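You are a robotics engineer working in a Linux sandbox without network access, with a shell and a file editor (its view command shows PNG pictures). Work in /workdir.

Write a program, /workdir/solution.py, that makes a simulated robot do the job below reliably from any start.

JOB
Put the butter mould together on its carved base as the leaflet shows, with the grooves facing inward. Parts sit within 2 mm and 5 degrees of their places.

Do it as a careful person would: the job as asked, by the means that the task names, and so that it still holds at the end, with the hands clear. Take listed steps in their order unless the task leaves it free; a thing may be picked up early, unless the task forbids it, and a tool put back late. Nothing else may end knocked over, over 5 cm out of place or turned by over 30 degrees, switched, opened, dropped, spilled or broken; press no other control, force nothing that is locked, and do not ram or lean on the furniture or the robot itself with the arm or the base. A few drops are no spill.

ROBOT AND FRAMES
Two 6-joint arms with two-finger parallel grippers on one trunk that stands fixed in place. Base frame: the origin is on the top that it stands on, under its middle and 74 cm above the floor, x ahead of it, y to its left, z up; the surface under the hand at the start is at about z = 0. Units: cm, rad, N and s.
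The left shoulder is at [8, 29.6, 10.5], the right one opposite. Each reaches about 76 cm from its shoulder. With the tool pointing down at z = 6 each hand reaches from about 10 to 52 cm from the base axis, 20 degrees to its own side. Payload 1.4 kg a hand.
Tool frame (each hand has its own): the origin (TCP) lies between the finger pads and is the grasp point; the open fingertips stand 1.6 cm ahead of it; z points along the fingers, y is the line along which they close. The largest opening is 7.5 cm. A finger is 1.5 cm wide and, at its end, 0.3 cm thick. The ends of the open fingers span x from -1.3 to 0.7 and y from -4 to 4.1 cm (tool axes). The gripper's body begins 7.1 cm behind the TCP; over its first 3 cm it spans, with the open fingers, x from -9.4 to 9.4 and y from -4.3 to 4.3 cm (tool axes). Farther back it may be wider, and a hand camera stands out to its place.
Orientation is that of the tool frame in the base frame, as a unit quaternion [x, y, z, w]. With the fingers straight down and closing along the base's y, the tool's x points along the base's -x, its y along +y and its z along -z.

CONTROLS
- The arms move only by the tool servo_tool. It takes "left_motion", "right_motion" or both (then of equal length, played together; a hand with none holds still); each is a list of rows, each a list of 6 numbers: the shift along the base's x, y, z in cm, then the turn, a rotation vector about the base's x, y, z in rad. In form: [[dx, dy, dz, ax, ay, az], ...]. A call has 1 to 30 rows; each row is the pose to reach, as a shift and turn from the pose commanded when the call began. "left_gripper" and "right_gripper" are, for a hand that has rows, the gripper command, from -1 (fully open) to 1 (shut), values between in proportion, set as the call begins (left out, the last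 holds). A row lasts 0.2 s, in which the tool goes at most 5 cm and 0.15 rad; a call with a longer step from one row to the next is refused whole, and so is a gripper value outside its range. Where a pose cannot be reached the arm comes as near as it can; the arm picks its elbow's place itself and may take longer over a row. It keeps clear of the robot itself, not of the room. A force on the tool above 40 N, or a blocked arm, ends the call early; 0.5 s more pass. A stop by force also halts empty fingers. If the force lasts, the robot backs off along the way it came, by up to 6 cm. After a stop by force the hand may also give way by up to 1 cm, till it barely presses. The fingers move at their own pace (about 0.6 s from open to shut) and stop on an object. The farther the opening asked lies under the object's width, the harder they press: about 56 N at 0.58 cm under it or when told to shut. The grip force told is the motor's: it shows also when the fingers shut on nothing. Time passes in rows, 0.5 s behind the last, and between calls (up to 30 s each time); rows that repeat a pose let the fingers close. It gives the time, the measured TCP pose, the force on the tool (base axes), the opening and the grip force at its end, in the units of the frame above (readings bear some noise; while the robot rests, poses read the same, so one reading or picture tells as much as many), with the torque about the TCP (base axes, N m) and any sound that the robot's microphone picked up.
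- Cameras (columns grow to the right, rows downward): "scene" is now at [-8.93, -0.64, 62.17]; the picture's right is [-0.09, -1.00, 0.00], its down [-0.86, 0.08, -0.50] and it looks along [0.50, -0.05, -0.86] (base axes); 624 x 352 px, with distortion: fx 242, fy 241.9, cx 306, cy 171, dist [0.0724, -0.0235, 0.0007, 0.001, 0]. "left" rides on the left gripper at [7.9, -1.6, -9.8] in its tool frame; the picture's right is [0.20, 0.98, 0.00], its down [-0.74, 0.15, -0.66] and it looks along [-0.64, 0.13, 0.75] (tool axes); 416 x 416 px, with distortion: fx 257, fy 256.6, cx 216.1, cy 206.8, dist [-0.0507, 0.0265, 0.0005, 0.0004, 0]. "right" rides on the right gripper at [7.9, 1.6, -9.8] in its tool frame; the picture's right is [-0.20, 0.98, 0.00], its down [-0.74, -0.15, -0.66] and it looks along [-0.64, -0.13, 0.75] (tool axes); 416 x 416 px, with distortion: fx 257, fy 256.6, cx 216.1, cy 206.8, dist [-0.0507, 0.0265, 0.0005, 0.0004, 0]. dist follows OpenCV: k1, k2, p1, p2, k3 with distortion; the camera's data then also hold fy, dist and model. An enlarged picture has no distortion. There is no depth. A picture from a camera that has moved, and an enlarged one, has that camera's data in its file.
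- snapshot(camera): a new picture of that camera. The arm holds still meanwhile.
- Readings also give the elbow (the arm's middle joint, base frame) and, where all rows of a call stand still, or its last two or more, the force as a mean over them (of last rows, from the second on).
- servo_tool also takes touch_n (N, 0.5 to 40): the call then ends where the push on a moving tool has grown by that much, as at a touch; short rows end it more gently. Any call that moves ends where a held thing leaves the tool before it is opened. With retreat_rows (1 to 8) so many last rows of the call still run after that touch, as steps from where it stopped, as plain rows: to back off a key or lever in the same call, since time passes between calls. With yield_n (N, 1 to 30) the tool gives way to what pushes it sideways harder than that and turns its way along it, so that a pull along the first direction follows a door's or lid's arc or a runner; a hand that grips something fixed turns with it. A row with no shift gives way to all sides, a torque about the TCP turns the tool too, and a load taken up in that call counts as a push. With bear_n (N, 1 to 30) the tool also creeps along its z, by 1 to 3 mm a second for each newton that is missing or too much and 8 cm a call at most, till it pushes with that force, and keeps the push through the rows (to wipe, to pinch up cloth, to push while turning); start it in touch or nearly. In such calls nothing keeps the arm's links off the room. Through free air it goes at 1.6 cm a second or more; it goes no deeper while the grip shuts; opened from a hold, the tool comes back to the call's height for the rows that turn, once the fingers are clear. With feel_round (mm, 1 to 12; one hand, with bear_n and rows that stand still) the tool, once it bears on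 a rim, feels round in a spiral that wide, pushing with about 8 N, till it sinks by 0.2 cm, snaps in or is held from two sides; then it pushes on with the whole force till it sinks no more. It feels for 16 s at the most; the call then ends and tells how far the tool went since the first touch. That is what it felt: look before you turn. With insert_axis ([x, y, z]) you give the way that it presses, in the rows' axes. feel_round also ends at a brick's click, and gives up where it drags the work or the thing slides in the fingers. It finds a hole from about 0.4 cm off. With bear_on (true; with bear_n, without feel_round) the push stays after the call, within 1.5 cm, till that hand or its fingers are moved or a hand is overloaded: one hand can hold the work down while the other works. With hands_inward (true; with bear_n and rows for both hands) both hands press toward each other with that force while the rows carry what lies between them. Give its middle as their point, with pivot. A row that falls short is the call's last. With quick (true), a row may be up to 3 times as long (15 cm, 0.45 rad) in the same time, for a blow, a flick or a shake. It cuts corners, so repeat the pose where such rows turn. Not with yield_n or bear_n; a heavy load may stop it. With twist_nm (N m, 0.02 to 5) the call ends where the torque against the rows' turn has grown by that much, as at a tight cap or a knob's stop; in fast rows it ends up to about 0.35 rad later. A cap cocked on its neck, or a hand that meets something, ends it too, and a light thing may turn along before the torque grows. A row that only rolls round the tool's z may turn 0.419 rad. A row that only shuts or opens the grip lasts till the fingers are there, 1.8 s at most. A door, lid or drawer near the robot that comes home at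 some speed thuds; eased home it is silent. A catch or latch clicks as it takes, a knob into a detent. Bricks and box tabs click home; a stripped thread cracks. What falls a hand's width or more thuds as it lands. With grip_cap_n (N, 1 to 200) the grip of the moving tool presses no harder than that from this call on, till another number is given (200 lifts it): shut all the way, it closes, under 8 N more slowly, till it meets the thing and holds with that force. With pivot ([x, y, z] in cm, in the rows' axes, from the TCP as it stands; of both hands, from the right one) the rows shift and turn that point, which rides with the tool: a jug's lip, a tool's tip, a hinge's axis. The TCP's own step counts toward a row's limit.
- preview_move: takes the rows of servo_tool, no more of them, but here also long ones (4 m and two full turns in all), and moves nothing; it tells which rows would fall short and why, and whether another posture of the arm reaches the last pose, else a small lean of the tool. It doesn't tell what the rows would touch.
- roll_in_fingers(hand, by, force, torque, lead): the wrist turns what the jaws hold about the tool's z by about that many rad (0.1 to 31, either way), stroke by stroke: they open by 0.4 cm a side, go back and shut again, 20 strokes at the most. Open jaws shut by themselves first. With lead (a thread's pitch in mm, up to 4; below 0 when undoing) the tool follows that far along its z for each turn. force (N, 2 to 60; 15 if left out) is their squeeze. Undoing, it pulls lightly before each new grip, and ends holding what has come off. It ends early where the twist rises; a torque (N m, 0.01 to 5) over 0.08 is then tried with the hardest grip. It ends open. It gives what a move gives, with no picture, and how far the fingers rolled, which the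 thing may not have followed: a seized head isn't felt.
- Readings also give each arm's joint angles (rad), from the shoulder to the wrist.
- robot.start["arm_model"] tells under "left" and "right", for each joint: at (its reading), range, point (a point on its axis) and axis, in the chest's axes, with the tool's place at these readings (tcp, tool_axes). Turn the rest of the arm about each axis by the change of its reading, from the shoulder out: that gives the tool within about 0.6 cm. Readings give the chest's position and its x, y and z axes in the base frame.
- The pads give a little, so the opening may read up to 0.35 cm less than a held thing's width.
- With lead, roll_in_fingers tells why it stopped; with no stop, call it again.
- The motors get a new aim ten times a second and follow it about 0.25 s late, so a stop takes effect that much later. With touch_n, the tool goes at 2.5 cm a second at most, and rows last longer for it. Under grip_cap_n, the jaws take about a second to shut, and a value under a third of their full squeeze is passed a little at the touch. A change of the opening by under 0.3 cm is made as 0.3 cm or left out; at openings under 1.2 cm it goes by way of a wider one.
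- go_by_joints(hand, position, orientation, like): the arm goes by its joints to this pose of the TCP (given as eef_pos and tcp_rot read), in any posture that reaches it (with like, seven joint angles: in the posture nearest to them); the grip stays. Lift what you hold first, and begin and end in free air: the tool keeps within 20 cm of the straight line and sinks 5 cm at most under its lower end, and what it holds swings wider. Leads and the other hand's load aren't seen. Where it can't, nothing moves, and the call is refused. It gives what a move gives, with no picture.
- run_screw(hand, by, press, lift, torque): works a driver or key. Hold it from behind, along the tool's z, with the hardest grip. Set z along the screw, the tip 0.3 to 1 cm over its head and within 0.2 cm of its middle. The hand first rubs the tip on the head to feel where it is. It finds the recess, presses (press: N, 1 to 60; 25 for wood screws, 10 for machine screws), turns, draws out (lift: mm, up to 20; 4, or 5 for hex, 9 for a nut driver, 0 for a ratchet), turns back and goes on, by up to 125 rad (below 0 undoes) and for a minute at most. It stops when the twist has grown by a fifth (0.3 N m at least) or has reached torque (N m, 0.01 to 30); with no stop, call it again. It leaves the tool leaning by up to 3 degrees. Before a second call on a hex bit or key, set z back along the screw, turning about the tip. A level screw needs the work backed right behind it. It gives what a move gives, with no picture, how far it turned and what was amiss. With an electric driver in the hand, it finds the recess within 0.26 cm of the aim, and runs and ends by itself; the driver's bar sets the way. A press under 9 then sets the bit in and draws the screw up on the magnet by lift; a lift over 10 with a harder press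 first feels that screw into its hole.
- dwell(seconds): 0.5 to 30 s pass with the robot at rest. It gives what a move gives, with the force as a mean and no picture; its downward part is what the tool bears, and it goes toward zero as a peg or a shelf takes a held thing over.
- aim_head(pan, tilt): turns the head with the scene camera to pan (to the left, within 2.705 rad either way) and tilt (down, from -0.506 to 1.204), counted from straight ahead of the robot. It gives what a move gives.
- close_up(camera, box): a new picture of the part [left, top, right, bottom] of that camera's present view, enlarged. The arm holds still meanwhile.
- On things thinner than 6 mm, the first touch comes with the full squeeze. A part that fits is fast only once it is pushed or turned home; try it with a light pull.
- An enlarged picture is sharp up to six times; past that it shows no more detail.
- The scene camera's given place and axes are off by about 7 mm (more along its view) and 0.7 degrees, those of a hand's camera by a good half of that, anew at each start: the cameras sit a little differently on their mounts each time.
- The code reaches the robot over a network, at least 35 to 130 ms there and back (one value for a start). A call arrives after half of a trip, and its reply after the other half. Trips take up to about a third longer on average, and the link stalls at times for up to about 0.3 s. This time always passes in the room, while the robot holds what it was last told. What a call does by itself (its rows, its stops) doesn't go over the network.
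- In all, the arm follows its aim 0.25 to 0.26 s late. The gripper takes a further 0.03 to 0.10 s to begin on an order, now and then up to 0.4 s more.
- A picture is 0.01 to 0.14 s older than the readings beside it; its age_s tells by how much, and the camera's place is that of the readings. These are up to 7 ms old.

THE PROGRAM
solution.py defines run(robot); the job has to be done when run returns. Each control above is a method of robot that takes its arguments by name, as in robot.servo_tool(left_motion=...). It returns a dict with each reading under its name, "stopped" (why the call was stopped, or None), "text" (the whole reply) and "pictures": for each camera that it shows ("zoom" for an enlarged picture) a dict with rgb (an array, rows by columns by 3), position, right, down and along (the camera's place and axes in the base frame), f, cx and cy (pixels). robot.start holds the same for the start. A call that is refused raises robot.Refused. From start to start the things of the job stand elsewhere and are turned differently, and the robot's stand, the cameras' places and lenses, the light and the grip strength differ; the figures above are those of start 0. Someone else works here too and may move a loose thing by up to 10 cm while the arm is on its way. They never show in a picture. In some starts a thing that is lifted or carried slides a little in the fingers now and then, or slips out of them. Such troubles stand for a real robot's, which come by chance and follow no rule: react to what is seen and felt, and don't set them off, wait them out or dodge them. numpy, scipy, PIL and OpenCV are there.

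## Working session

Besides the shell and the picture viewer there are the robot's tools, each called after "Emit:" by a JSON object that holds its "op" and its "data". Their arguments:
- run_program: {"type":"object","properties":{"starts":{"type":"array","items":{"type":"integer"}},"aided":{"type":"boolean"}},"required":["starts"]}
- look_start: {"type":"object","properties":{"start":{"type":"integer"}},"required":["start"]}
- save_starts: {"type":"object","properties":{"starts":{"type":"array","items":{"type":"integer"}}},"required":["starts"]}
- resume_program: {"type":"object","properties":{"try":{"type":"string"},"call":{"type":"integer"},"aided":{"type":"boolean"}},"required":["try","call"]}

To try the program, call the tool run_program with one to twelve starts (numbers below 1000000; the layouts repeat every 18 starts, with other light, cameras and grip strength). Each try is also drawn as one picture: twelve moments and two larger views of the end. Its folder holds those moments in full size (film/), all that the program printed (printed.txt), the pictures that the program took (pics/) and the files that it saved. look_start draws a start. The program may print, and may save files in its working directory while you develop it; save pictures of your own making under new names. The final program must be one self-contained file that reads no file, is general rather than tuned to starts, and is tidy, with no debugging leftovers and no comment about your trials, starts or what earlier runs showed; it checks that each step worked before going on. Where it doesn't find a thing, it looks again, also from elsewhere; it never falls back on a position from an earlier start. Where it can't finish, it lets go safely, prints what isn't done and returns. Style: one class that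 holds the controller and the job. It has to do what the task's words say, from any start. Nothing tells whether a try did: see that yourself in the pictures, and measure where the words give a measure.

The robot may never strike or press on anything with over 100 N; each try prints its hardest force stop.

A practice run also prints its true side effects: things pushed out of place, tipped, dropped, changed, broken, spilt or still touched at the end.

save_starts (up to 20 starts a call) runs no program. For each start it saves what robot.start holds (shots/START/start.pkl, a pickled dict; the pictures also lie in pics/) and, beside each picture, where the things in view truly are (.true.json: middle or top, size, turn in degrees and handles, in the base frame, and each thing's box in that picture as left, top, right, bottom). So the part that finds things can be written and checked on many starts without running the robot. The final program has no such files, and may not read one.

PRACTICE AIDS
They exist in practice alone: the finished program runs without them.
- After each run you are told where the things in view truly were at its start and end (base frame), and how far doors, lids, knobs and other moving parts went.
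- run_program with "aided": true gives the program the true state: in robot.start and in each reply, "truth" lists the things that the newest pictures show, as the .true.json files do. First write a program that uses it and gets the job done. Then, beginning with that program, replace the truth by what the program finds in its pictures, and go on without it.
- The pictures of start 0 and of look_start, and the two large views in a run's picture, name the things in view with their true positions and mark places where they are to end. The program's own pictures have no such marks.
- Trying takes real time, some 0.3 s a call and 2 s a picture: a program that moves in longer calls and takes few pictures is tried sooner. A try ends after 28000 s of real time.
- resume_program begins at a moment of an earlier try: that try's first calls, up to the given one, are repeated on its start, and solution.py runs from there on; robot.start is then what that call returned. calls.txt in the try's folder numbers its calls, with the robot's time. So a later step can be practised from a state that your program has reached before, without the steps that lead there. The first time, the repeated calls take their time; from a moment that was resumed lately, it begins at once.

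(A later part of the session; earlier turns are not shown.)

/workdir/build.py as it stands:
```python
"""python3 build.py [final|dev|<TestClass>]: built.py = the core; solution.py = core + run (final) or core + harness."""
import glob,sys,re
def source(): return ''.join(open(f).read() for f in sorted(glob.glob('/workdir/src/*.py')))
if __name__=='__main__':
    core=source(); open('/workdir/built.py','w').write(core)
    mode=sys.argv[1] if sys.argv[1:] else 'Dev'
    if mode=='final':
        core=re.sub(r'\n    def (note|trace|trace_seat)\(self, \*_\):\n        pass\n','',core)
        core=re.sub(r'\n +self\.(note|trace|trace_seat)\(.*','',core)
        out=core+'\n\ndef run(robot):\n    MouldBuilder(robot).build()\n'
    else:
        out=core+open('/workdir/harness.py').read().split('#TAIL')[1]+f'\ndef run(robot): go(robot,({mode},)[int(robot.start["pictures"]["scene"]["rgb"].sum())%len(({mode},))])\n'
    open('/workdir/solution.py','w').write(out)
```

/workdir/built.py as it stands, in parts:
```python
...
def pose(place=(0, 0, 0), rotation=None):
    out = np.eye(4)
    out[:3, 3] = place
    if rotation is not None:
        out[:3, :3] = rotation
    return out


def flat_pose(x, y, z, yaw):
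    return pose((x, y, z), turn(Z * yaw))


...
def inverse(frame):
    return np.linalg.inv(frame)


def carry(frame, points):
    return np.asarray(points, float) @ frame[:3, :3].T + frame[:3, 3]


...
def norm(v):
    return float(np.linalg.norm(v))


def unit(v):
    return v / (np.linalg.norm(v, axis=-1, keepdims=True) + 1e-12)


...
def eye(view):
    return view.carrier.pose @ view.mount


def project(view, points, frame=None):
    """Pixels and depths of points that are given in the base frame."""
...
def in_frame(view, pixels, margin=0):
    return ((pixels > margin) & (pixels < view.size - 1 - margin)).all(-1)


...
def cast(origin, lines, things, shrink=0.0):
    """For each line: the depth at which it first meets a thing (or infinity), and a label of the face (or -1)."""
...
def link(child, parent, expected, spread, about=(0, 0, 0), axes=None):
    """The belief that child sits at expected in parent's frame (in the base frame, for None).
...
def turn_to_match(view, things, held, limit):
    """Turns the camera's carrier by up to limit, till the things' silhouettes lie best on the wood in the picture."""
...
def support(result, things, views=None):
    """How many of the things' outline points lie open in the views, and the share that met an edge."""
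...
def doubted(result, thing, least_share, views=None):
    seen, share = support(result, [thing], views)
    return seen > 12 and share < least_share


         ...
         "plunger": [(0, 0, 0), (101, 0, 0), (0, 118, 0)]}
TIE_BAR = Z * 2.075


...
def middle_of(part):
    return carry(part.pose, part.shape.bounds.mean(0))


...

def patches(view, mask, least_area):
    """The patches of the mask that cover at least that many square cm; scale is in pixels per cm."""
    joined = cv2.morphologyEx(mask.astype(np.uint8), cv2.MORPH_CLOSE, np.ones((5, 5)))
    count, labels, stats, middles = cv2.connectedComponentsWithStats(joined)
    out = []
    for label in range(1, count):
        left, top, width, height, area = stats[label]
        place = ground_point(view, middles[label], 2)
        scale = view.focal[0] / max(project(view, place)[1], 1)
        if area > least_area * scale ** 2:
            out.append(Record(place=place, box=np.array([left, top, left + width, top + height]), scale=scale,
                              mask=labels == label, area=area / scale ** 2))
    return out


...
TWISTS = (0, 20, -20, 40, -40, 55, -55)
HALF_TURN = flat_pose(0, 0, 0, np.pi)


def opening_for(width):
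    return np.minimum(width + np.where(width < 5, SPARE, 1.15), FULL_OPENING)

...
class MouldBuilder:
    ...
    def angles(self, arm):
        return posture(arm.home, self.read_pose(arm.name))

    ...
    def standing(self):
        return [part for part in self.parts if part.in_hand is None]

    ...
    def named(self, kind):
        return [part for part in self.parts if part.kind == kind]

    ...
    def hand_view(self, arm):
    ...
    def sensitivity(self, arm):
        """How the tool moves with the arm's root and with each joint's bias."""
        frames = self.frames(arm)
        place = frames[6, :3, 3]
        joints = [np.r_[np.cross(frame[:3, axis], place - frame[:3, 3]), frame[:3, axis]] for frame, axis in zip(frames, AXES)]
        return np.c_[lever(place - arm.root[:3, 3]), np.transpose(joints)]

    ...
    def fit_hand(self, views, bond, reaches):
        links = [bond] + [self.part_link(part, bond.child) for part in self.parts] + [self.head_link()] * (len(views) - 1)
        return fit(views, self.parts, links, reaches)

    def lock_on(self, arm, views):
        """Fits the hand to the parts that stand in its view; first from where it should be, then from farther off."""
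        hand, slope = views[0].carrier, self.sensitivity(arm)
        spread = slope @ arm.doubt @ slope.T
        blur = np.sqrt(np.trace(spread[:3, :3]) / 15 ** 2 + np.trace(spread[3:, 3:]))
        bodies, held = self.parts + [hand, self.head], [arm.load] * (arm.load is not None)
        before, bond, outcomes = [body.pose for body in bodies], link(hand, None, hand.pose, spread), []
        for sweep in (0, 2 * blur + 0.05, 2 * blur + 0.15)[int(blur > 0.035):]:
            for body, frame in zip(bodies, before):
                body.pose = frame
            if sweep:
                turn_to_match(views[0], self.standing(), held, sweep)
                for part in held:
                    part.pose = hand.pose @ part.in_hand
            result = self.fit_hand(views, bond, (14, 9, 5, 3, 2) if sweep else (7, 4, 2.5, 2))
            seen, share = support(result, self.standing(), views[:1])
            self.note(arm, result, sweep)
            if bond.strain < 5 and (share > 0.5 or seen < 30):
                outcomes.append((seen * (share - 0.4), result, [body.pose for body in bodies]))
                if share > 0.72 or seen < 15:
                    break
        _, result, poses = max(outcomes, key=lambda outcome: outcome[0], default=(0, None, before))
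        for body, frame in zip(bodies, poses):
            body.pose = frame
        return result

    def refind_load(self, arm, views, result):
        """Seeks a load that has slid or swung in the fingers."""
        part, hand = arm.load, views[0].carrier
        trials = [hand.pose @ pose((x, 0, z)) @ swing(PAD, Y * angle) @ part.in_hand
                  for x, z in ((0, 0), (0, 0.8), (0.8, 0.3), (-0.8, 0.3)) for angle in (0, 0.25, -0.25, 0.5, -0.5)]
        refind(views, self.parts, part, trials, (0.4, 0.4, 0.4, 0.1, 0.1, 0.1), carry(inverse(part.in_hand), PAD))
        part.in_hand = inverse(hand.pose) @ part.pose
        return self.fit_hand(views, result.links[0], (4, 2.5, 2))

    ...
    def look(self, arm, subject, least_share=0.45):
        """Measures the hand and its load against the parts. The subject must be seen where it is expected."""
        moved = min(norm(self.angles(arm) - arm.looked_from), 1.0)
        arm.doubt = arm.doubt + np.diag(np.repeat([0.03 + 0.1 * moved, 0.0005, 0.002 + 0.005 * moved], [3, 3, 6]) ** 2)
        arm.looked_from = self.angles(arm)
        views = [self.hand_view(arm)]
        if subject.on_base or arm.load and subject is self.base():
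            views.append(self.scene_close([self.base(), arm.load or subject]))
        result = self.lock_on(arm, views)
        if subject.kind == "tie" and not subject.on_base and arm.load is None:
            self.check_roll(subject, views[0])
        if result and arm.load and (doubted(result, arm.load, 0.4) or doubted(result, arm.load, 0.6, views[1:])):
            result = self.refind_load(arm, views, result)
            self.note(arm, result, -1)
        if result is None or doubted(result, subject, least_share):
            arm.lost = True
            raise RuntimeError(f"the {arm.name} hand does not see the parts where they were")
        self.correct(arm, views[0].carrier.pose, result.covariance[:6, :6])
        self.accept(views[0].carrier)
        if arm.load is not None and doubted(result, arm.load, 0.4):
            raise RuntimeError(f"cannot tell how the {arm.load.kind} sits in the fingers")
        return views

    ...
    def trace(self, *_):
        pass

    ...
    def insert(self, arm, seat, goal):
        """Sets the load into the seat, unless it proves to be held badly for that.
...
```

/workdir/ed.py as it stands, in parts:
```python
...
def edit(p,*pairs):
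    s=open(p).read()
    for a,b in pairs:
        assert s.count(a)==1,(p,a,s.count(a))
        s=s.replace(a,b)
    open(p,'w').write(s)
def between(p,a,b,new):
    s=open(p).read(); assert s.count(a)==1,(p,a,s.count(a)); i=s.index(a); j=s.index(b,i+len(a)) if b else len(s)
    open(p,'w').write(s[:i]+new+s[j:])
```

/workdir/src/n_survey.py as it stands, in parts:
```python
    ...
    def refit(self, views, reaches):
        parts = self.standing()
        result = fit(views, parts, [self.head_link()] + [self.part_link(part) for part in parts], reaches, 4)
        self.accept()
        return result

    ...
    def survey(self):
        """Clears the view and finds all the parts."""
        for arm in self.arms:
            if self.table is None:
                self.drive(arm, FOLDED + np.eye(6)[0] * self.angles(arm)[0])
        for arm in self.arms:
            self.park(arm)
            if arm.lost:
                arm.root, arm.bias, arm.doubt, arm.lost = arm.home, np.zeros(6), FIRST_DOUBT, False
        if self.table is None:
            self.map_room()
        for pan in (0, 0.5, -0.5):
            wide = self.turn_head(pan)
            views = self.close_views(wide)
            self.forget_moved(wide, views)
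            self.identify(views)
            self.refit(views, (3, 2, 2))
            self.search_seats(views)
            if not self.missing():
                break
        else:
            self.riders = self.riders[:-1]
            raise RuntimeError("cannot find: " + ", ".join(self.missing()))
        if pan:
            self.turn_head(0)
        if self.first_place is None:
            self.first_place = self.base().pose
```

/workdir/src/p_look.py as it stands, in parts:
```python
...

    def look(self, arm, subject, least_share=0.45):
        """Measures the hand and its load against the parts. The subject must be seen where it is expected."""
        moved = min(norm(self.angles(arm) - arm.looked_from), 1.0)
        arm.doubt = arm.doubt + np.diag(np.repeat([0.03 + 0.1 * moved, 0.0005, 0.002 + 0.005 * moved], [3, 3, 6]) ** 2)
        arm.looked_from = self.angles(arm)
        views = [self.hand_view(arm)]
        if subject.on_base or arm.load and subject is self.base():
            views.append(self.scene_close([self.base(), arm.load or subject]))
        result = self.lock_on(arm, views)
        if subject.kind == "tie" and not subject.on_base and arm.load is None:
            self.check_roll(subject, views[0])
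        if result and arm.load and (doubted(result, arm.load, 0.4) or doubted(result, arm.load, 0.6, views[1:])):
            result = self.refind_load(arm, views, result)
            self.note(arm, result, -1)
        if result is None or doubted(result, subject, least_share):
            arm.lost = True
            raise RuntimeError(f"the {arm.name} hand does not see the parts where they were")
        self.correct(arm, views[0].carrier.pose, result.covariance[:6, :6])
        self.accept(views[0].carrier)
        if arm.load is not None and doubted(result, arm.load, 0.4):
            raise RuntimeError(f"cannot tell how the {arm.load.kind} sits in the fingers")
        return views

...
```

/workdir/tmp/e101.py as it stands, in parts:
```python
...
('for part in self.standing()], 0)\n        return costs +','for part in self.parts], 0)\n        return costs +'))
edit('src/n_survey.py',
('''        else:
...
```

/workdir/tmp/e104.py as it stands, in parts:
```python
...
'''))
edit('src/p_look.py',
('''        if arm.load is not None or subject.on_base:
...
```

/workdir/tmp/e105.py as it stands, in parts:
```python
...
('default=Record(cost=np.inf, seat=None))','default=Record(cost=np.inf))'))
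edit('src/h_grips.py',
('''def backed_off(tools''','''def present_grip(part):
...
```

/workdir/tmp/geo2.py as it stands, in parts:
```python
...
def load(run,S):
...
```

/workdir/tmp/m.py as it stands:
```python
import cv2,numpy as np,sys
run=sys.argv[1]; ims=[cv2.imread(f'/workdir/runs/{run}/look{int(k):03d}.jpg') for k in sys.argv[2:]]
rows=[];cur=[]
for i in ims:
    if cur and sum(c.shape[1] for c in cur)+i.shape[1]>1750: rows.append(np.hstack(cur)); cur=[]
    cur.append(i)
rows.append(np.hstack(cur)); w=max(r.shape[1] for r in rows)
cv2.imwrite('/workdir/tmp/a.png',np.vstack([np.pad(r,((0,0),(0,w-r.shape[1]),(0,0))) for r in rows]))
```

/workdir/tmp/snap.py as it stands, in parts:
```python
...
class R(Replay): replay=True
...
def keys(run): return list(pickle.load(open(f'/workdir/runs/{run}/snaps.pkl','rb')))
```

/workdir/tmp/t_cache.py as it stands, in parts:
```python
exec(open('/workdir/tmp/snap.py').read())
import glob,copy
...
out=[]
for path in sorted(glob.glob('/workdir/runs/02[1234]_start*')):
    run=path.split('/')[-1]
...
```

```bash
cd /workdir && sed -n '1,60p' runs/021_start106/dev.txt | cut -c1-230; grep -n -E "look(1[4-9]|2[0-4]) |TROUBLE|plan side" runs/021_start106/dev.txt | cut -c1-230 | tail -24
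```

```text
19 14s survey: base(41.1,9.3,1.1) board(29.1,-1.6,2.7) tie(12.3,-1.6,1.3) tie(23.8,26.5,1.3) board(19.2,9.5,2.7) side(56.7,33.9,3.1) plunger(59.4,19.9,4.2) side(42.6,43.8,3.1)
19 14s plan side at [56.67 33.94] n=1 left cost 1.6 slant 30 twist 0 pad [0. 0. 5.] -> seat [ 0.  -3.7  1.4]
19 14s plan side at [56.67 33.94] n=1 left cost 8.8 slant 30 twist 0 pad [0. 0. 5.] -> rest [ 22. -21.  -0.]
19 14s plan side at [42.64 43.79] n=1 left cost 0.6 slant 15 twist 0 pad [0. 0. 5.] -> seat [ 0.  -3.7  1.4]
19 14s plan side at [42.64 43.79] n=1 left cost 7.3 slant 0 twist 40 pad [0. 0. 5.] -> seat [0.  3.7 1.4]
19 14s plan side at [56.67 33.94] n=1 left cost 1.6 slant 30 twist 0 pad [0. 0. 5.] -> seat [ 0.  -3.7  1.4]
23 32s   look1 l sw=0.56 hand[-2.9 -8.1 4.5 | -0.84 1.38 -2.58] st=1.3 side:76,0.80 side:32,0.97
23 32s plan side at [56.67 33.79] n=1 left cost 1.6 slant 30 twist 0 pad [0. 0. 5.] -> seat [ 0.  -3.7  1.4]
26 36s   look2 l sw=0.14 hand[1.5 1.6 -2.7 | 0.02 0.54 0.15] st=1.6 side:141,0.36 side:49,0.90
26 36s   look3 l sw=0.24 hand[1.5 1.6 -2.7 | 0.02 0.54 0.15] st=1.6 side:141,0.36 side:49,0.90
26 36s TROUBLE the left hand does not see the parts where they were
36 41s survey: base(41.1,9.3,1.1) board(29.1,-1.6,2.7) tie(12.2,-1.6,1.3) tie(23.7,26.5,1.3) board(19.2,9.5,2.7) side(56.8,34.0,3.1) plunger(59.4,19.9,4.2) side(42.7,43.9,3.1)
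36 41s plan side at [56.76 34.  ] n=1 left cost 3.9 slant 22 twist 0 pad [3.5 0.  5. ] -> seat [ 0.  -3.7  1.4]
36 41s plan side at [56.76 34.  ] n=1 left cost 10.8 slant 30 twist 0 pad [3.5 0.  5. ] -> rest [ 28.5 -22.   -0. ]
36 41s plan side at [42.71 43.88] n=1 left cost 0.6 slant 15 twist 0 pad [0. 0. 5.] -> seat [ 0.  -3.7  1.4]
36 41s plan side at [42.71 43.88] n=1 left cost 7.3 slant 0 twist 40 pad [0. 0. 5.] -> seat [0.  3.7 1.4]
36 41s plan side at [42.71 43.88] n=1 left cost 0.6 slant 15 twist 0 pad [0. 0. 5.] -> seat [ 0.  -3.7  1.4]
40 48s   look4 l sw=0.48 hand[-5.2 -12.7 0.8 | -1.23 0.67 -4.89] st=2.0 side:45,1.00 side:67,0.92
40 48s plan side at [42.63 43.83] n=1 left cost 0.6 slant 15 twist 0 pad [0. 0. 5.] -> seat [ 0.  -3.7  1.4]
43 51s   look5 l sw=0.13 hand[-0.9 1.3 -1.1 | 0.23 0.16 -0.23] st=0.9 side:30,0.95 side:128,0.92
46 58s at grip [0.1 0.7 0.5 | 0.10 0.09 -0.07] F [-1.2, 0.8, -0.8] w 3.4
48 60s plan side at [42.43 43.82] n=1 left cost 0.6 slant 15 twist -0 pad [-0.  0.  5.] -> seat [ 0.  -3.7  1.4]
53 67s   look6 l sw=0.20 hand[10.8 -1.9 0.4 | 1.09 -1.60 0.13] st=2.4 base:405,0.95 board:33,0.95 tie:18,0.68 tie:66,0.98 board:41,0.97 side:18,0.92 side:287,0.90 load[1.9 0.2 -1.1 | 0.19 0.08 0.39]
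57 74s   look7 l sw=0.12 hand[1.0 0.6 -1.7 | -0.22 0.06 -0.16] st=1.2 base:405,0.95 board:34,1.00 tie:31,0.92 plunger:41,1.00 side:252,0.91 load[0.2 0.2 0.8 | -0.01 0.36 -0.09]
60 78s   look8 l sw=0.00 hand[0.2 0.3 -0.3 | 0.01 0.05 0.02] st=0.4 base:416,0.95 board:32,1.00 tie:29,0.98 plunger:39,1.00 side:254,0.91 load[0.0 0.1 0.1 | 0.03 0.05 -0.07]
60 78s hover seen [1.0 -0.5 -1.7 | 0.29 -0.32 0.06] F [-0.9, -0.1, -1.2] w 1.36
61 83s entered [1.0 -0.5 0.2 | -0.35 -0.16 0.23] F [-4.2, 1.5, -1.0] w 1.36
64 84s   look9 l sw=0.00 hand[-0.3 -0.5 -0.1 | 0.01 0.03 -0.07] st=0.4 base:457,0.91 board:30,1.00 tie:22,0.89 plunger:33,0.99 side:230,0.91 load[0.0 0.2 0.2 | -0.32 0.07 -0.05]
64 84s down seen [0.1 -0.3 1.0 | -0.66 -0.29 0.38] F [2.4, -1.6, 1.3] w 1.36
68 87s   look10 l sw=0.00 hand[-0.0 -0.6 -0.3 | -0.04 0.18 -0.02] st=0.9 base:457,0.90 board:40,0.93 tie:22,0.85 plunger:37,1.00 side:227,0.97
68 87s seat side 298 0.97 [-0.0 -0.0 0.7 | -0.68 -0.15 0.17]
68 87s plan side at [56.87 34.06] n=1 left cost 10.6 slant 22 twist 0 pad [3.5 0.  5. ] -> rest [ 23.5 -22.   -0. ]
74 96s   look11 l sw=0.15 hand[-1.1 -0.4 -0.4 | -0.14 0.30 -0.14] st=0.5 side:83,0.86 plunger:18,1.00
74 96s plan side at [56.77 34.06] n=1 left cost 10.6 slant 22 twist 0 pad [3.5 0.  5. ] -> rest [ 26. -21.  -0.]
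77 99s   look12 l sw=0.00 hand[0.2 1.8 -0.3 | -0.05 -0.00 0.18] st=0.7 side:97,0.95
80 106s at grip [0.4 1.5 1.7 | 0.16 0.08 -0.12] F [1.5, -0.4, 1.8] w 3.36
82 108s plan side at [56.53 33.98] n=1 left cost 8.4 slant 22 twist 0 pad [3.5 0.  5. ] -> rest [ 22.  -20.5  -0. ]
87 118s   look13 l sw=0.18 hand[0.0 0.0 -0.1 | 0.01 -0.01 -0.00] st=0.0 side:92,0.91 load[0.2 0.3 -1.0 | -0.02 -0.95 0.17]
89 120s   look14 l sw=0.19 hand[-0.0 -0.0 0.0 | -0.00 0.00 -0.00] st=0.0 side:100,0.89 load[-0.2 0.1 0.9 | 0.02 0.16 0.16]
92 124s put down [-3.0 -1.6 -0.4 | -0.34 0.82 -0.07] F [0.7, -3.5, 3.8] w 1.36
95 126s   look15 l sw=0.19 hand[0.9 0.2 0.1 | 0.02 0.40 0.13] st=0.7 side:107,0.84
95 126s plan side at [ 22.09 -20.7 ] n=1 right cost 1.2 slant 22 twist 0 pad [0. 0. 5.] -> seat [0.  3.7 1.4]
102 138s   look16 r sw=0.44 hand[2.8 -31.7 3.1 | -2.86 -0.33 1.69] st=2.6 side:71,0.84
102 138s plan side at [ 22.05 -20.56] n=1 right cost 3.2 slant 22 twist 0 pad [0. 0. 5.] -> seat [0.  3.7 1.4]
105 141s   look17 r sw=0.19 hand[2.5 -1.5 -2.4 | 0.27 0.12 -0.22] st=1.6 side:112,0.67
105 141s   look18 r sw=0.29 hand[3.5 -3.9 -2.9 | 1.22 0.36 -0.42] st=1.6 side:112,0.70
108 148s at grip [-0.4 0.5 -0.1 | 0.02 0.08 0.07] F [1.3, 0.0, 0.0] w 3.4
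110 150s plan side at [ 21.79 -20.7 ] n=1 right cost 9.3 slant 22 twist -0 pad [0. 0. 5.] -> rest [21.5 -8.  -0. ]
115 158s   look19 r sw=0.18 hand[-6.3 14.2 -5.1 | -2.58 -1.61 1.37] st=5.0 base:102,0.63 board:28,1.00 tie:66,0.53 board:12,1.00 side:96,0.49 plunger:31,0.95 side:56,0.96 load[-0.0 -0.2 -0.9 | 0.15 0.41 0.00]
117 160s   look20 r sw=0.00 hand[-0.5 4.2 0.0 | -0.17 -0.02 0.13] st=1.7 base:63,0.38 board:47,0.79 tie:72,0.59 side:102,0.47 side:46,0.88 load[2.1 -0.1 -0.2 | 0.04 -0.76 0.00]
117 160s   look21 r sw=0.12 hand[-0.5 4.1 0.1 | -0.14 0.01 0.14] st=1.6 base:64,0.39 board:46,0.78 tie:72,0.59 side:102,0.48 side:46,0.90 load[2.3 -0.1 -0.1 | 0.06 -0.74 -0.00]
117 160s   look22 r sw=0.22 hand[-0.5 4.1 0.1 | -0.14 0.01 0.14] st=1.6 base:64,0.39 board:46,0.78 tie:72,0.59 side:102,0.48 side:46,0.90 load[2.3 -0.1 -0.1 | 0.06 -0.74 -0.00]
119 164s put down [6.2 -3.3 4.5 | -0.76 -1.32 0.32] F [0.7, 0.2, 6.1] w 1.36
122 166s   look23 r sw=0.00 hand[-1.0 0.5 -0.3 | -0.13 -0.05 0.18] st=1.1 base:52,0.58 board:34,0.84 tie:71,0.57 tie:19,0.80 board:12,0.65 side:117,0.24 side:49,0.85
122 166s   look24 r sw=0.09 hand[-1.0 0.7 -0.3 | -0.16 -0.04 0.17] st=1.2 base:51,0.57 board:34,0.86 tie:71,0.57 tie:19,0.80 board:12,0.65 side:114,0.29 side:49,0.85
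122 166s   look25 r sw=0.19 hand[-1.0 0.7 -0.3 | -0.16 -0.04 0.17] st=1.2 base:51,0.57 board:34,0.86 tie:71,0.57 tie:19,0.80 board:12,0.65 side:114,0.29 side:49,0.85
122 166s TROUBLE the right hand does not see the parts where they were
131 172s survey: base(41.1,9.2,1.1) board(29.1,-1.8,2.7) tie(12.3,-1.9,1.3) tie(23.7,26.4,1.3) board(19.2,9.3,2.7) plunger(59.5,20.0,4.2) side(44.8,9.4,4.6)S side(21.5,-4.5,3.1)
131 172s plan side at [21.55 -4.48] n=1 left cost 0.1 slant 8 twist 0 pad [0. 0. 5.] -> seat [0.  3.7 1.4]
135 181s   look26 l sw=0.14 hand[1.4 -2.1 2.3 | -0.33 0.06 -0.11] st=1.2 base:35,0.74 board:47,0.97 tie:49,0.77 side:108,0.88
17:36 41s plan side at [42.71 43.88] n=1 left cost 0.6 slant 15 twist 0 pad [0. 0. 5.] -> seat [ 0.  -3.7  1.4]
19:40 48s plan side at [42.63 43.83] n=1 left cost 0.6 slant 15 twist 0 pad [0. 0. 5.] -> seat [ 0.  -3.7  1.4]
22:48 60s plan side at [42.43 43.82] n=1 left cost 0.6 slant 15 twist -0 pad [-0.  0.  5.] -> seat [ 0.  -3.7  1.4]
32:68 87s plan side at [56.87 34.06] n=1 left cost 10.6 slant 22 twist 0 pad [3.5 0.  5. ] -> rest [ 23.5 -22.   -0. ]
34:74 96s plan side at [56.77 34.06] n=1 left cost 10.6 slant 22 twist 0 pad [3.5 0.  5. ] -> rest [ 26. -21.  -0.]
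37:82 108s plan side at [56.53 33.98] n=1 left cost 8.4 slant 22 twist 0 pad [3.5 0.  5. ] -> rest [ 22.  -20.5  -0. ]
39:89 120s   look14 l sw=0.19 hand[-0.0 -0.0 0.0 | -0.00 0.00 -0.00] st=0.0 side:100,0.89 load[-0.2 0.1 0.9 | 0.02 0.16 0.16]
41:95 126s   look15 l sw=0.19 hand[0.9 0.2 0.1 | 0.02 0.40 0.13] st=0.7 side:107,0.84
42:95 126s plan side at [ 22.09 -20.7 ] n=1 right cost 1.2 slant 22 twist 0 pad [0. 0. 5.] -> seat [0.  3.7 1.4]
43:102 138s   look16 r sw=0.44 hand[2.8 -31.7 3.1 | -2.86 -0.33 1.69] st=2.6 side:71,0.84
44:102 138s plan side at [ 22.05 -20.56] n=1 right cost 3.2 slant 22 twist 0 pad [0. 0. 5.] -> seat [0.  3.7 1.4]
45:105 141s   look17 r sw=0.19 hand[2.5 -1.5 -2.4 | 0.27 0.12 -0.22] st=1.6 side:112,0.67
46:105 141s   look18 r sw=0.29 hand[3.5 -3.9 -2.9 | 1.22 0.36 -0.42] st=1.6 side:112,0.70
48:110 150s plan side at [ 21.79 -20.7 ] n=1 right cost 9.3 slant 22 twist -0 pad [0. 0. 5.] -> rest [21.5 -8.  -0. ]
49:115 158s   look19 r sw=0.18 hand[-6.3 14.2 -5.1 | -2.58 -1.61 1.37] st=5.0 base:102,0.63 board:28,1.00 tie:66,0.53 board:12,1.00 side:96,0.49 plunger:31,0.95 side:56,0.96 load[-0.0 -0.2 -0.9 | 0.15 0.41 0.00]
50:117 160s   look20 r sw=0.00 hand[-0.5 4.2 0.0 | -0.17 -0.02 0.13] st=1.7 base:63,0.38 board:47,0.79 tie:72,0.59 side:102,0.47 side:46,0.88 load[2.1 -0.1 -0.2 | 0.04 -0.76 0.00]
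51:117 160s   look21 r sw=0.12 hand[-0.5 4.1 0.1 | -0.14 0.01 0.14] st=1.6 base:64,0.39 board:46,0.78 tie:72,0.59 side:102,0.48 side:46,0.90 load[2.3 -0.1 -0.1 | 0.06 -0.74 -0.00]
52:117 160s   look22 r sw=0.22 hand[-0.5 4.1 0.1 | -0.14 0.01 0.14] st=1.6 base:64,0.39 board:46,0.78 tie:72,0.59 side:102,0.48 side:46,0.90 load[2.3 -0.1 -0.1 | 0.06 -0.74 -0.00]
54:122 166s   look23 r sw=0.00 hand[-1.0 0.5 -0.3 | -0.13 -0.05 0.18] st=1.1 base:52,0.58 board:34,0.84 tie:71,0.57 tie:19,0.80 board:12,0.65 side:117,0.24 side:49,0.85
55:122 166s   look24 r sw=0.09 hand[-1.0 0.7 -0.3 | -0.16 -0.04 0.17] st=1.2 base:51,0.57 board:34,0.86 tie:71,0.57 tie:19,0.80 board:12,0.65 side:114,0.29 side:49,0.85
57:122 166s TROUBLE the right hand does not see the parts where they were
59:131 172s plan side at [21.55 -4.48] n=1 left cost 0.1 slant 8 twist 0 pad [0. 0. 5.] -> seat [0.  3.7 1.4]
61:135 181s plan side at [21.47 -4.45] n=1 left cost 0.1 slant 8 twist 0 pad [0. 0. 5.] -> seat [0.  3.7 1.4]
64:143 193s plan side at [21.39 -4.16] n=1 left cost 0.1 slant 8 twist 0 pad [0. 0. 5.] -> seat [0.  3.7 1.4]
```

```bash
cd /workdir && cat > tmp/e1.py <<'E'
import sys; sys.path.insert(0,'/workdir')
from ed import *
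edit('src/f_parts.py',
('''TIE_BAR = Z * 2.075
''','''HALF_TURN = flat_pose(0, 0, 0, np.pi)
TIE_BAR = Z * 2.075
GROOVE = np.array([[(5.8, y, 6.2), (4.9, y, 6.2), (5.8, -0.3, 6.2)] for y in (0.36, 0.52)]
                  + [[(x, 0.7, z) for x in (5.8, 4.9, 6.6)] for z in np.arange(1.5, 6)])
'''),
('''def patches(view''','''def groove_shades(view, side, known):
    """How much darker than the wood beside them a side's grooves are seen: as it is posed, and if turned round."""
    shades, origin, others = [], eye(view)[:3, 3], [other for other in known if other is not side]
    for frame in (side.pose, side.pose @ HALF_TURN):
        probes = carry(frame, np.r_[GROOVE, GROOVE * (-1, 1, 1)])
        lines, (pixels, depth) = probes - origin, project(view, probes)
        free = cast(origin, lines.reshape(-1, 3), others + [Record(pose=frame, shape=side.shape)], 0.01)[0] > 0.995
        facing = -(unit(lines[:, 0]) * np.tile(np.where(GROOVE[:, 0, 2:] > 6, Z, Y), (2, 1)) @ frame[:3, :3].T).sum(1)
        light, _, wood, grey = cv2.split(cv2.remap(view.layers, pixels.astype(np.float32), None, cv2.INTER_LINEAR))
        shown = (free.reshape(-1, 3) & in_frame(view, pixels, 2) & (depth > 2)).all(1)
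        shown &= ((wood > 0.5) & (grey < 0.1))[:, 1:].all(1) & (facing > 0.15)
        contrast = np.log((light[:, 1:].min(1) + 0.002) / (light[:, 0] + 0.002))
        shades.append((np.clip(contrast[shown], 0, 0.8) - 0.2).sum())
    return np.array(shades)


def patches(view'''))
edit('src/f_parts.py',('''        facing = -(unit(lines[:, 0]) * np.tile(np.where(GROOVE[:, 0, 2:] > 6, Z, Y), (2, 1)) @ frame[:3, :3].T).sum(1)
''',''),(''' & (facing > 0.15)''',''))
edit('src/h_grips.py',('''HALF_TURN = flat_pose(0, 0, 0, np.pi)
''',''))
between('src/p_look.py','    def lock_on(','    def refind_load(','''    def lock_on(self, arm, views, subject):
        """Fits the hand to the parts that stand in its view; first from where it should be, then from farther off.

        A side's long edges fit anywhere along it, so a loose one is also tried farther on and farther back.
        """
        hand, slope = views[0].carrier, self.sensitivity(arm)
        spread = slope @ arm.doubt @ slope.T
        blur = np.sqrt(np.trace(spread[:3, :3]) / 15 ** 2 + np.trace(spread[3:, 3:]))
        bodies, held = self.parts + [hand, self.head], [arm.load] * (arm.load is not None)
        sides = [subject] * (subject.kind == "side" and not subject.on_base and not held)
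        bond = link(hand, None, hand.pose, spread)
        outcomes = [Record(merit=-np.inf, result=None, poses=[body.pose for body in bodies])]

        def restore(outcome):
            for body, frame in zip(bodies, outcome.poses):
                body.pose = frame
            return outcome.result

        def attempt(reaches):
            result = self.fit_hand(views, bond, reaches)
            seen, share = support(result, self.standing(), views[:1])
            self.note(arm, result, sweep)
            if bond.strain >= 5 or share <= 0.5 and seen >= 30:
                return False
            merit = seen * (share - 0.4) + sum(5 * groove_shades(views[0], side, self.parts).max() for side in sides)
            outcomes.append(Record(merit=merit, result=result, poses=[body.pose for body in bodies]))
            return share > 0.72 or seen < 15

        for sweep in (0, 2 * blur + 0.05, 2 * blur + 0.15)[int(blur > 0.035):]:
            restore(outcomes[0])
            if sweep:
                turn_to_match(views[0], self.standing(), held, sweep)
                for part in held:
                    part.pose = hand.pose @ part.in_hand
            if attempt((14, 9, 5, 3, 2) if sweep else (7, 4, 2.5, 2)):
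                break
        best = max(outcomes, key=lambda outcome: outcome.merit)
        for side, slide in itertools.product(sides, (1.3, -1.3)):
            restore(best)
            hand.pose = pose(side.pose[:3, 0] * slide) @ hand.pose
            attempt((9, 5, 3, 2))
        return restore(max(outcomes, key=lambda outcome: outcome.merit))

''')
edit('src/p_look.py',('self.lock_on(arm, views)','self.lock_on(arm, views, subject)'))
E
cp -r src tmp/src_before_groove; cat ed.py; python3 tmp/e1.py && python3 build.py Dev && grep -n -A6 "return restore(max" built.py
cat > tmp/t_slide.py <<'E'
exec(open('/workdir/tmp/snap.py').read())
import glob
class Q(Dev):
    def note(s,arm,result,sw):
        s.rows.append((result.links[0].child.pose.copy(),s.sub.pose.copy(),support(result,s.standing(),s.vs[:1]),groove_shades(s.vs[0],s.sub,s.parts),result.links[0].strain))
n=0
for path in sorted(glob.glob('/workdir/runs/02[1234]_start*')):
    run=path.split('/')[-1]
    if int(run[-3:])%2!=int(sys.argv[1]): continue
    for k in keys(run):
        b,arm,part,a=restore(run,k,Q)
        if part.kind!='side' or part.on_base or arm.load is not None: continue
        moved = min(norm(b.angles(arm) - arm.looked_from), 1.0)
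        arm.doubt = arm.doubt + np.diag(np.repeat([0.03 + 0.1 * moved, 0.0005, 0.002 + 0.005 * moved], [3, 3, 6]) ** 2)
        b.vs=views=[b.hand_view(arm)]; b.rows=[]; b.sub=part; r=b.lock_on(arm,views,part); n+=1
        rel=lambda h,p: (inverse(p)@h)[0,3]
        now=rel(views[0].carrier.pose,part.pose); old=max(b.rows[:-2],key=lambda r:r[2][0]*(r[2][1]-.4))
        if abs(now-rel(*old[:2]))>.25 or r is None: print(run,k,f'{now-rel(*old[:2]):.2f}',' | '.join(f"{rel(*r[:2])-rel(*old[:2]):5.2f} {r[2][0]},{r[2][1]:.2f} sh{r[3].round(1)} st{r[4]:.1f}" for r in b.rows))
print(n)
E
(OMP_NUM_THREADS=1 python3 tmp/t_slide.py 0 > tmp/o0.txt 2>&1 & sleep 2; OMP_NUM_THREADS=1 python3 tmp/t_slide.py 1 > tmp/o1.txt 2>&1; wait); cat tmp/o0.txt tmp/o1.txt
```

```text
import os
os.chdir('/workdir')
def edit(p,*pairs):
    s=open(p).read()
    for a,b in pairs:
        assert s.count(a)==1,(p,a,s.count(a))
        s=s.replace(a,b)
    open(p,'w').write(s)
def between(p,a,b,new):
    s=open(p).read(); assert s.count(a)==1,(p,a,s.count(a)); i=s.index(a); j=s.index(b,i+len(a)) if b else len(s)
    open(p,'w').write(s[:i]+new+s[j:])
1583:        return restore(max(outcomes, key=lambda outcome: outcome.merit))
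1584-
1585-    def refind_load(self, arm, views, result):
1586-        """Seeks a load that has slid or swung in the fingers."""
1587-        part, hand = arm.load, views[0].carrier
1588-        trials = [hand.pose @ pose((x, 0, z)) @ swing(PAD, Y * angle) @ part.in_hand
1589-                  for x, z in ((0, 0), (0, 0.8), (0.8, 0.3), (-0.8, 0.3)) for angle in (0, 0.25, -0.25, 0.5, -0.5)]
021_start106 1 0.64  0.00 108,0.86 sh[-1.  -0.4] st1.3 |  0.64 112,0.94 sh[ 2.4 -0.6] st1.7 | -0.15 112,0.64 sh[-0.9 -0.4] st1.6
021_start106 2 1.14  0.00 190,0.53 sh[-1.5 -0.4] st1.6 |  0.00 190,0.53 sh[-1.5 -0.4] st1.6 |  1.14 185,0.78 sh[ 3.4 -0.4] st2.7 | -1.10 183,0.34 sh[-1.1 -0.4] st2.9
021_start106 16 1.50  0.00 71,0.84 sh[-0.4 -0.4] st2.6 |  1.50 66,0.96 sh[ 1.2 -0.4] st1.9 |  2.77 60,0.79 sh[-0.  -0.4] st1.4
021_start106 17 1.18  0.31 112,0.67 sh[-0.6 -1.2] st1.6 |  0.00 112,0.70 sh[-0.6 -1. ] st1.6 |  1.18 114,0.70 sh[ 0.8 -1.1] st1.7 | -0.36 111,0.67 sh[ 0.  -0.8] st1.6
022_start114 1 -1.51  0.00 209,0.50 sh[ 2.4 -2. ] st1.9 |  0.00 209,0.50 sh[ 2.4 -2. ] st1.9 |  1.67 222,0.41 sh[ 0.8 -2.4] st2.6 | -1.51 178,0.61 sh[-0.7 -2.6] st2.5
023_start130 11 0.26  0.00 130,0.83 sh[3. 0.] st0.4 |  0.26 144,0.84 sh[3. 0.] st0.8 | -0.00 129,0.83 sh[3. 0.] st0.4
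023_start136 16 0.43  0.00 129,0.86 sh[3. 0.] st1.9 |  1.32 181,0.62 sh[2.4 0. ] st2.3 |  0.43 159,0.92 sh[3.6 0. ] st1.2
126
022_start113 1 -0.37  0.00 177,0.74 sh[ 1.2 -1.5] st2.4 | -0.32 176,0.83 sh[ 1.2 -1.2] st2.8 | -0.37 176,0.90 sh[ 1.2 -1. ] st3.0
022_start115 5 0.58  0.00 101,0.57 sh[-0.6 -0.4] st1.7 | -0.57 97,0.55 sh[-0.4 -0. ] st2.7 |  0.91 102,0.62 sh[ 3.  -0.4] st0.4 |  0.58 107,0.65 sh[ 2.4 -0.4] st0.8
024_start131 1 -1.09  0.00 177,0.75 sh[ 0.8 -2.8] st2.5 |  0.94 197,0.63 sh[-0.6 -2.5] st1.9 | -1.09 176,0.90 sh[ 2.4 -2.3] st3.0
024_start133 16 1.14  0.00 109,0.73 sh[-1.1 -0.2] st2.0 |  1.14 117,0.84 sh[ 3.6 -0.4] st0.5 |  0.84 115,0.79 sh[ 2.4 -0.4] st0.8
024_start133 20 1.08  0.00 396,0.84 sh[-1.4 -0.3] st0.9 |  1.08 404,0.90 sh[ 6.  -0.4] st0.8 | -0.94 391,0.82 sh[-1.4 -0.4] st1.3
110
```

```bash
cd /workdir && head -14 runs/022_start114/dev.txt | cut -c1-220; python3 tmp/m.py 022_start114 1 3
```

```text
19 14s survey: base(25.4,-9.4,1.1) tie(16.1,-24.4,1.3) plunger(21.8,23.7,4.2) side(3.7,-13.9,3.1) tie(46.8,-22.1,1.3) board(35.3,-38.8,2.7) board(35.4,-31.4,2.7) side(10.8,4.7,3.1)
19 14s plan side at [  3.7  -13.87] n=1 right cost 2.2 slant 7 twist 0 pad [0. 0. 5.] -> seat [ 0.  -3.7  1.4]
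19 14s plan side at [  3.7  -13.87] n=1 right cost 0.1 slant 7 twist 0 pad [0. 0. 5.] -> seat [0.  3.7 1.4]
19 14s plan side at [10.77  4.69] n=1 right cost 6.3 slant 0 twist 40 pad [0. 0. 5.] -> seat [ 0.  -3.7  1.4]
19 14s plan side at [10.77  4.69] n=1 right cost 0.0 slant 0 twist 0 pad [0. 0. 5.] -> seat [0.  3.7 1.4]
19 14s plan side at [10.77  4.69] n=1 right cost 0.0 slant 0 twist 0 pad [0. 0. 5.] -> seat [0.  3.7 1.4]
24 42s   look1 r sw=0.48 hand[12.7 -12.4 0.9 | -3.99 -1.86 0.67] st=1.9 base:92,0.18 plunger:13,0.85 side:104,0.74
24 42s   look2 r sw=0.58 hand[12.7 -12.4 0.9 | -3.99 -1.86 0.67] st=1.9 base:92,0.18 plunger:13,0.85 side:104,0.74
24 42s plan side at [11.1   4.11] n=1 right cost 0.0 slant 0 twist 0 pad [0. 0. 5.] -> seat [0.  3.7 1.4]
27 45s   look3 r sw=0.00 hand[1.8 0.3 -2.3 | 0.04 0.10 0.07] st=1.4 plunger:33,0.94 side:124,0.83
30 52s at grip [0.2 -0.1 -0.8 | 0.31 -0.06 -0.14] F [1.1, 0.8, -0.2] w 3.4
32 55s plan side at [10.98  4.  ] n=1 right cost 0.0 slant 0 twist 0 pad [0. 0. 5.] -> seat [0.  3.7 1.4]
37 60s   look4 r sw=0.17 hand[-5.6 7.5 -1.5 | 0.91 0.16 0.33] st=2.5 base:347,0.91 tie:99,0.97 plunger:30,0.58 tie:40,0.96 board:43,0.96 side:187,0.94 load[0.9 -0.2 -3.0 | -0.28 0.86 -0.07]
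41 67s   look5 r sw=0.00 hand[0.4 1.3 -1.8 | -0.04 0.11 -0.01] st=1.4 base:379,0.96 tie:71,0.97 plunger:14,0.00 tie:19,0.93 board:43,1.00 side:169,0.94 load[-0.1 -0.1 -0.2 | -0.06 -0.05 0.07]
```

View /workdir/tmp/a.png

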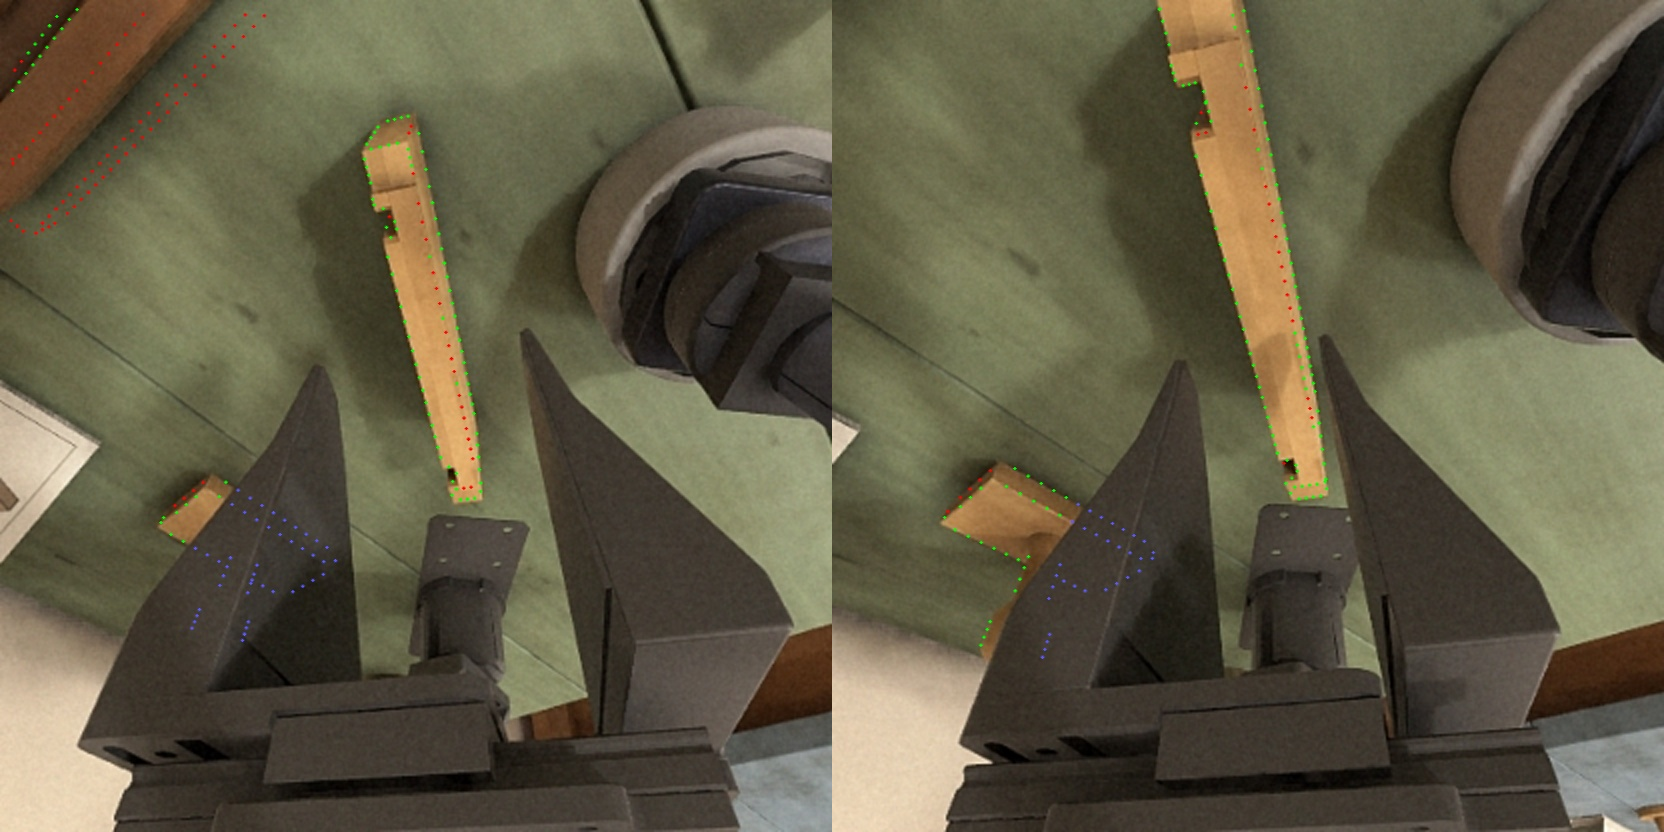

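```bash
cd /workdir && cat > tmp/e2.py <<'E'
import sys; sys.path.insert(0,'/workdir')
from ed import *
edit('src/p_look.py',('sum(5 * groove_shades','sum(10 * groove_shades'),
('''    def look(self, arm''','''    def check_grooves(self, views):
        """Corrects the sides whose grooves are seen on the other face; they lose their seats. Tells whether any was."""
        wrong = [side for side in self.named("side")
                 if sum(groove_shades(view, side, self.parts) @ (1, -1) for view in views) < -1.5]
        for side in wrong:
            side.pose, side.rest, side.seat = side.pose @ HALF_TURN, side.rest @ HALF_TURN, None
            side.in_hand = None if side.in_hand is None else side.in_hand @ HALF_TURN
        return bool(wrong)

    def look(self, arm'''),
('''        if arm.load is not None and doubted(result, arm.load, 0.4):
''','''        if self.check_grooves(views):
            raise RuntimeError("a side has its grooves on the other face")
        if arm.load is not None and doubted(result, arm.load, 0.4):
'''))
edit('src/n_survey.py',('''            self.refit(views, (3, 2, 2))
''','''            self.refit(views, (3, 2, 2))
            self.check_grooves(views)
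'''))
E
python3 tmp/e2.py; python3 build.py Dev; cat > tmp/t_surv.py <<'E'
exec(open('/workdir/tmp/snap.py').read())
import glob
class Q(Dev):
    def say(s,*a): pass
    def check_grooves(s,views):
        s.lead=[(middle_of(p)[:2].round(),[tuple(groove_shades(v,p,s.parts).round(1)) for v in views if groove_shades(v,p,s.parts).any()]) for p in s.named('side')]
        s.fl=super().check_grooves(views)
for path in sorted(glob.glob('/workdir/runs/02[1234]_start*')):
    run=path.split('/')[-1]
    if int(run[-3:])%2!=int(sys.argv[1]): continue
    b=Q(R(pickle.load(open(path+'/log.pkl','rb'))))
    b.survey(); print(run,int(run[-3:])%18,'FLIP' if b.fl else '',' '.join(f'{a} {[round(float(x-y),1) for x,y in l]}' for a,l in b.lead),flush=True)
E
(OMP_NUM_THREADS=1 python3 tmp/t_surv.py 0 > tmp/o0.txt 2>&1 & sleep 2; OMP_NUM_THREADS=1 python3 tmp/t_surv.py 1 > tmp/o1.txt 2>&1; wait); sort -k2 -n tmp/o0.txt tmp/o1.txt
```

```text
021_start108 0  [12.  8.] [4.8, 1.0] [ 12. -14.] [2.6, 2.4, 5.1, 2.6]
023_start126 0  [11.  9.] [4.8, 2.0, 4.8] [ 12. -13.] [2.6, 2.4, 5.2]
024_start126 0  [11.  9.] [4.7, 2.0, 4.8] [ 12. -13.] [2.4, 2.4, 5.2]
021_start109 1  [54. 38.] [0.4, 5.2, 2.2] [59. 33.] [5.1, 2.4]
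023_start127 1  [53. 41.] [5.2, 2.6] [58. 36.] [5.0, 2.5]
021_start110 2  [  9. -10.] [2.3, 6.0] [18. -6.] [5.2, 5.2, 5.2]
023_start128 2  [  8. -11.] [2.4, 6.9] [17. -6.] [5.2, 3.2, 2.6]
021_start111 3  [24.  1.] [4.9, 4.9] [ 18. -10.] [4.4, 1.6]
023_start129 3  [24.  2.] [4.9, 5.0] [18. -9.] [4.9, 5.1]
022_start112 4  [15. -5.] [1.3, 4.8, 1.1] [21.  3.] [2.6, 5.2, 2.6]
023_start130 4  [15. -4.] [1.7, 4.6] [20.  4.] [2.6, 4.8, 2.5]
022_start113 5  [25.  7.] [2.6, 4.6, 2.6] [ 13. -17.] [5.1, 2.2]
024_start131 5  [26.  7.] [2.6, 0.1, 4.8, 3.8] [ 13. -17.] [5.1, 2.2]
022_start114 6  [  4. -14.] [8.5, 6.8] [11.  5.] [3.5, 2.5, 4.8, 3.8]
023_start132 6  [  4. -14.] [1.8, 3.4, 8.0] [11.  5.] [2.0, 4.4, 2.2, 2.2]
022_start115 7  [52. 50.] [4.2, 0.5, 4.2] [64. 32.] [1.4, 2.1]
024_start133 7  [51. 51.] [2.6, 4.4, 0.6] [63. 33.] [1.4, 2.4]
022_start116 8  [20. -3.] [4.8, 4.8, 2.2] [ 19. -15.] [3.9, 1.6]
022_start117 9  [12.  6.] [4.7] [9. 2.] [5.2]
023_start135 9  [15.  5.] [5.2, 2.2] [12.  2.] [5.2]
024_start135 9  [15.  5.] [5.2, 2.2] [12.  2.] [5.2]
021_start100 10  [15.  3.] [2.2, 4.7, 3.8] [13. -9.] [4.6]
022_start118 10  [15.  3.] [2.4, 4.5] [ 13. -10.] [2.0, 4.7]
023_start136 10  [14.  3.] [2.6, 4.7] [12. -9.] [1.6, 5.2]
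021_start101 11  [21. -2.] [4.8] [15. -4.] [5.1]
022_start119 11  [21. -2.] [4.6] [15. -4.] [5.2]
023_start137 11  [20. -2.] [4.9] [14. -4.] [5.2]
021_start102 12  [44. 41.] [2.6, 5.0, 4.7] [60. 34.] [0.2, 5.1, 3.4]
022_start120 12  [45. 40.] [2.6, 4.7, 4.8] [61. 33.] [0.2, 5.2, 3.4]
023_start138 12  [44. 40.] [2.6, 4.8, 4.8] [60. 33.] [5.1, 5.2]
021_start103 13  [22.  2.] [2.0, 5.2, 5.2] [ 13. -15.] [5.0, 5.2]
022_start121 13  [22.  2.] [2.6, 2.5, 5.2] [ 12. -14.] [4.6]
023_start139 13  [22.  1.] [2.6, 3.3, 5.2] [ 12. -15.] [5.2, 4.2]
024_start139 13  [22.  1.] [2.6, 3.3, 5.2] [ 12. -15.] [5.2, 4.2]
021_start104 14  [20. -0.] [4.4, 1.9] [16. -8.] [5.2, 2.0]
022_start122 14  [20. -1.] [4.5, 1.1] [ 16. -10.] [5.1, 1.6]
021_start105 15  [19.  3.] [4.8, 2.3] [12. -7.] [5.2, 2.2]
022_start123 15  [20.  2.] [2.0, 4.8, 4.8, 2.5] [13. -7.] [5.2, 5.2, 2.6]
021_start106 16  [57. 34.] [0.2, 5.1, 2.5] [43. 44.] [1.4, 5.1, 0.1, 1.8]
023_start142 16 FLIP [57. 36.] [2.6, 4.8, 5.1] [43. 46.] [-4.0, -4.3, -4.1]
024_start124 16 FLIP [57. 36.] [2.8, 4.9, 4.9] [43. 45.] [-2.4, -5.1, -4.7]
024_start142 16  [57. 36.] [2.6, 4.8, 5.1] [43. 46.] [4.0, 4.9, 4.5]
021_start107 17  [ 15. -13.] [3.8] [31. 12.] [2.6, 5.2]
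024_start125 17  [31. 11.] [2.5, 5.1] [ 16. -14.] [4.2]
```

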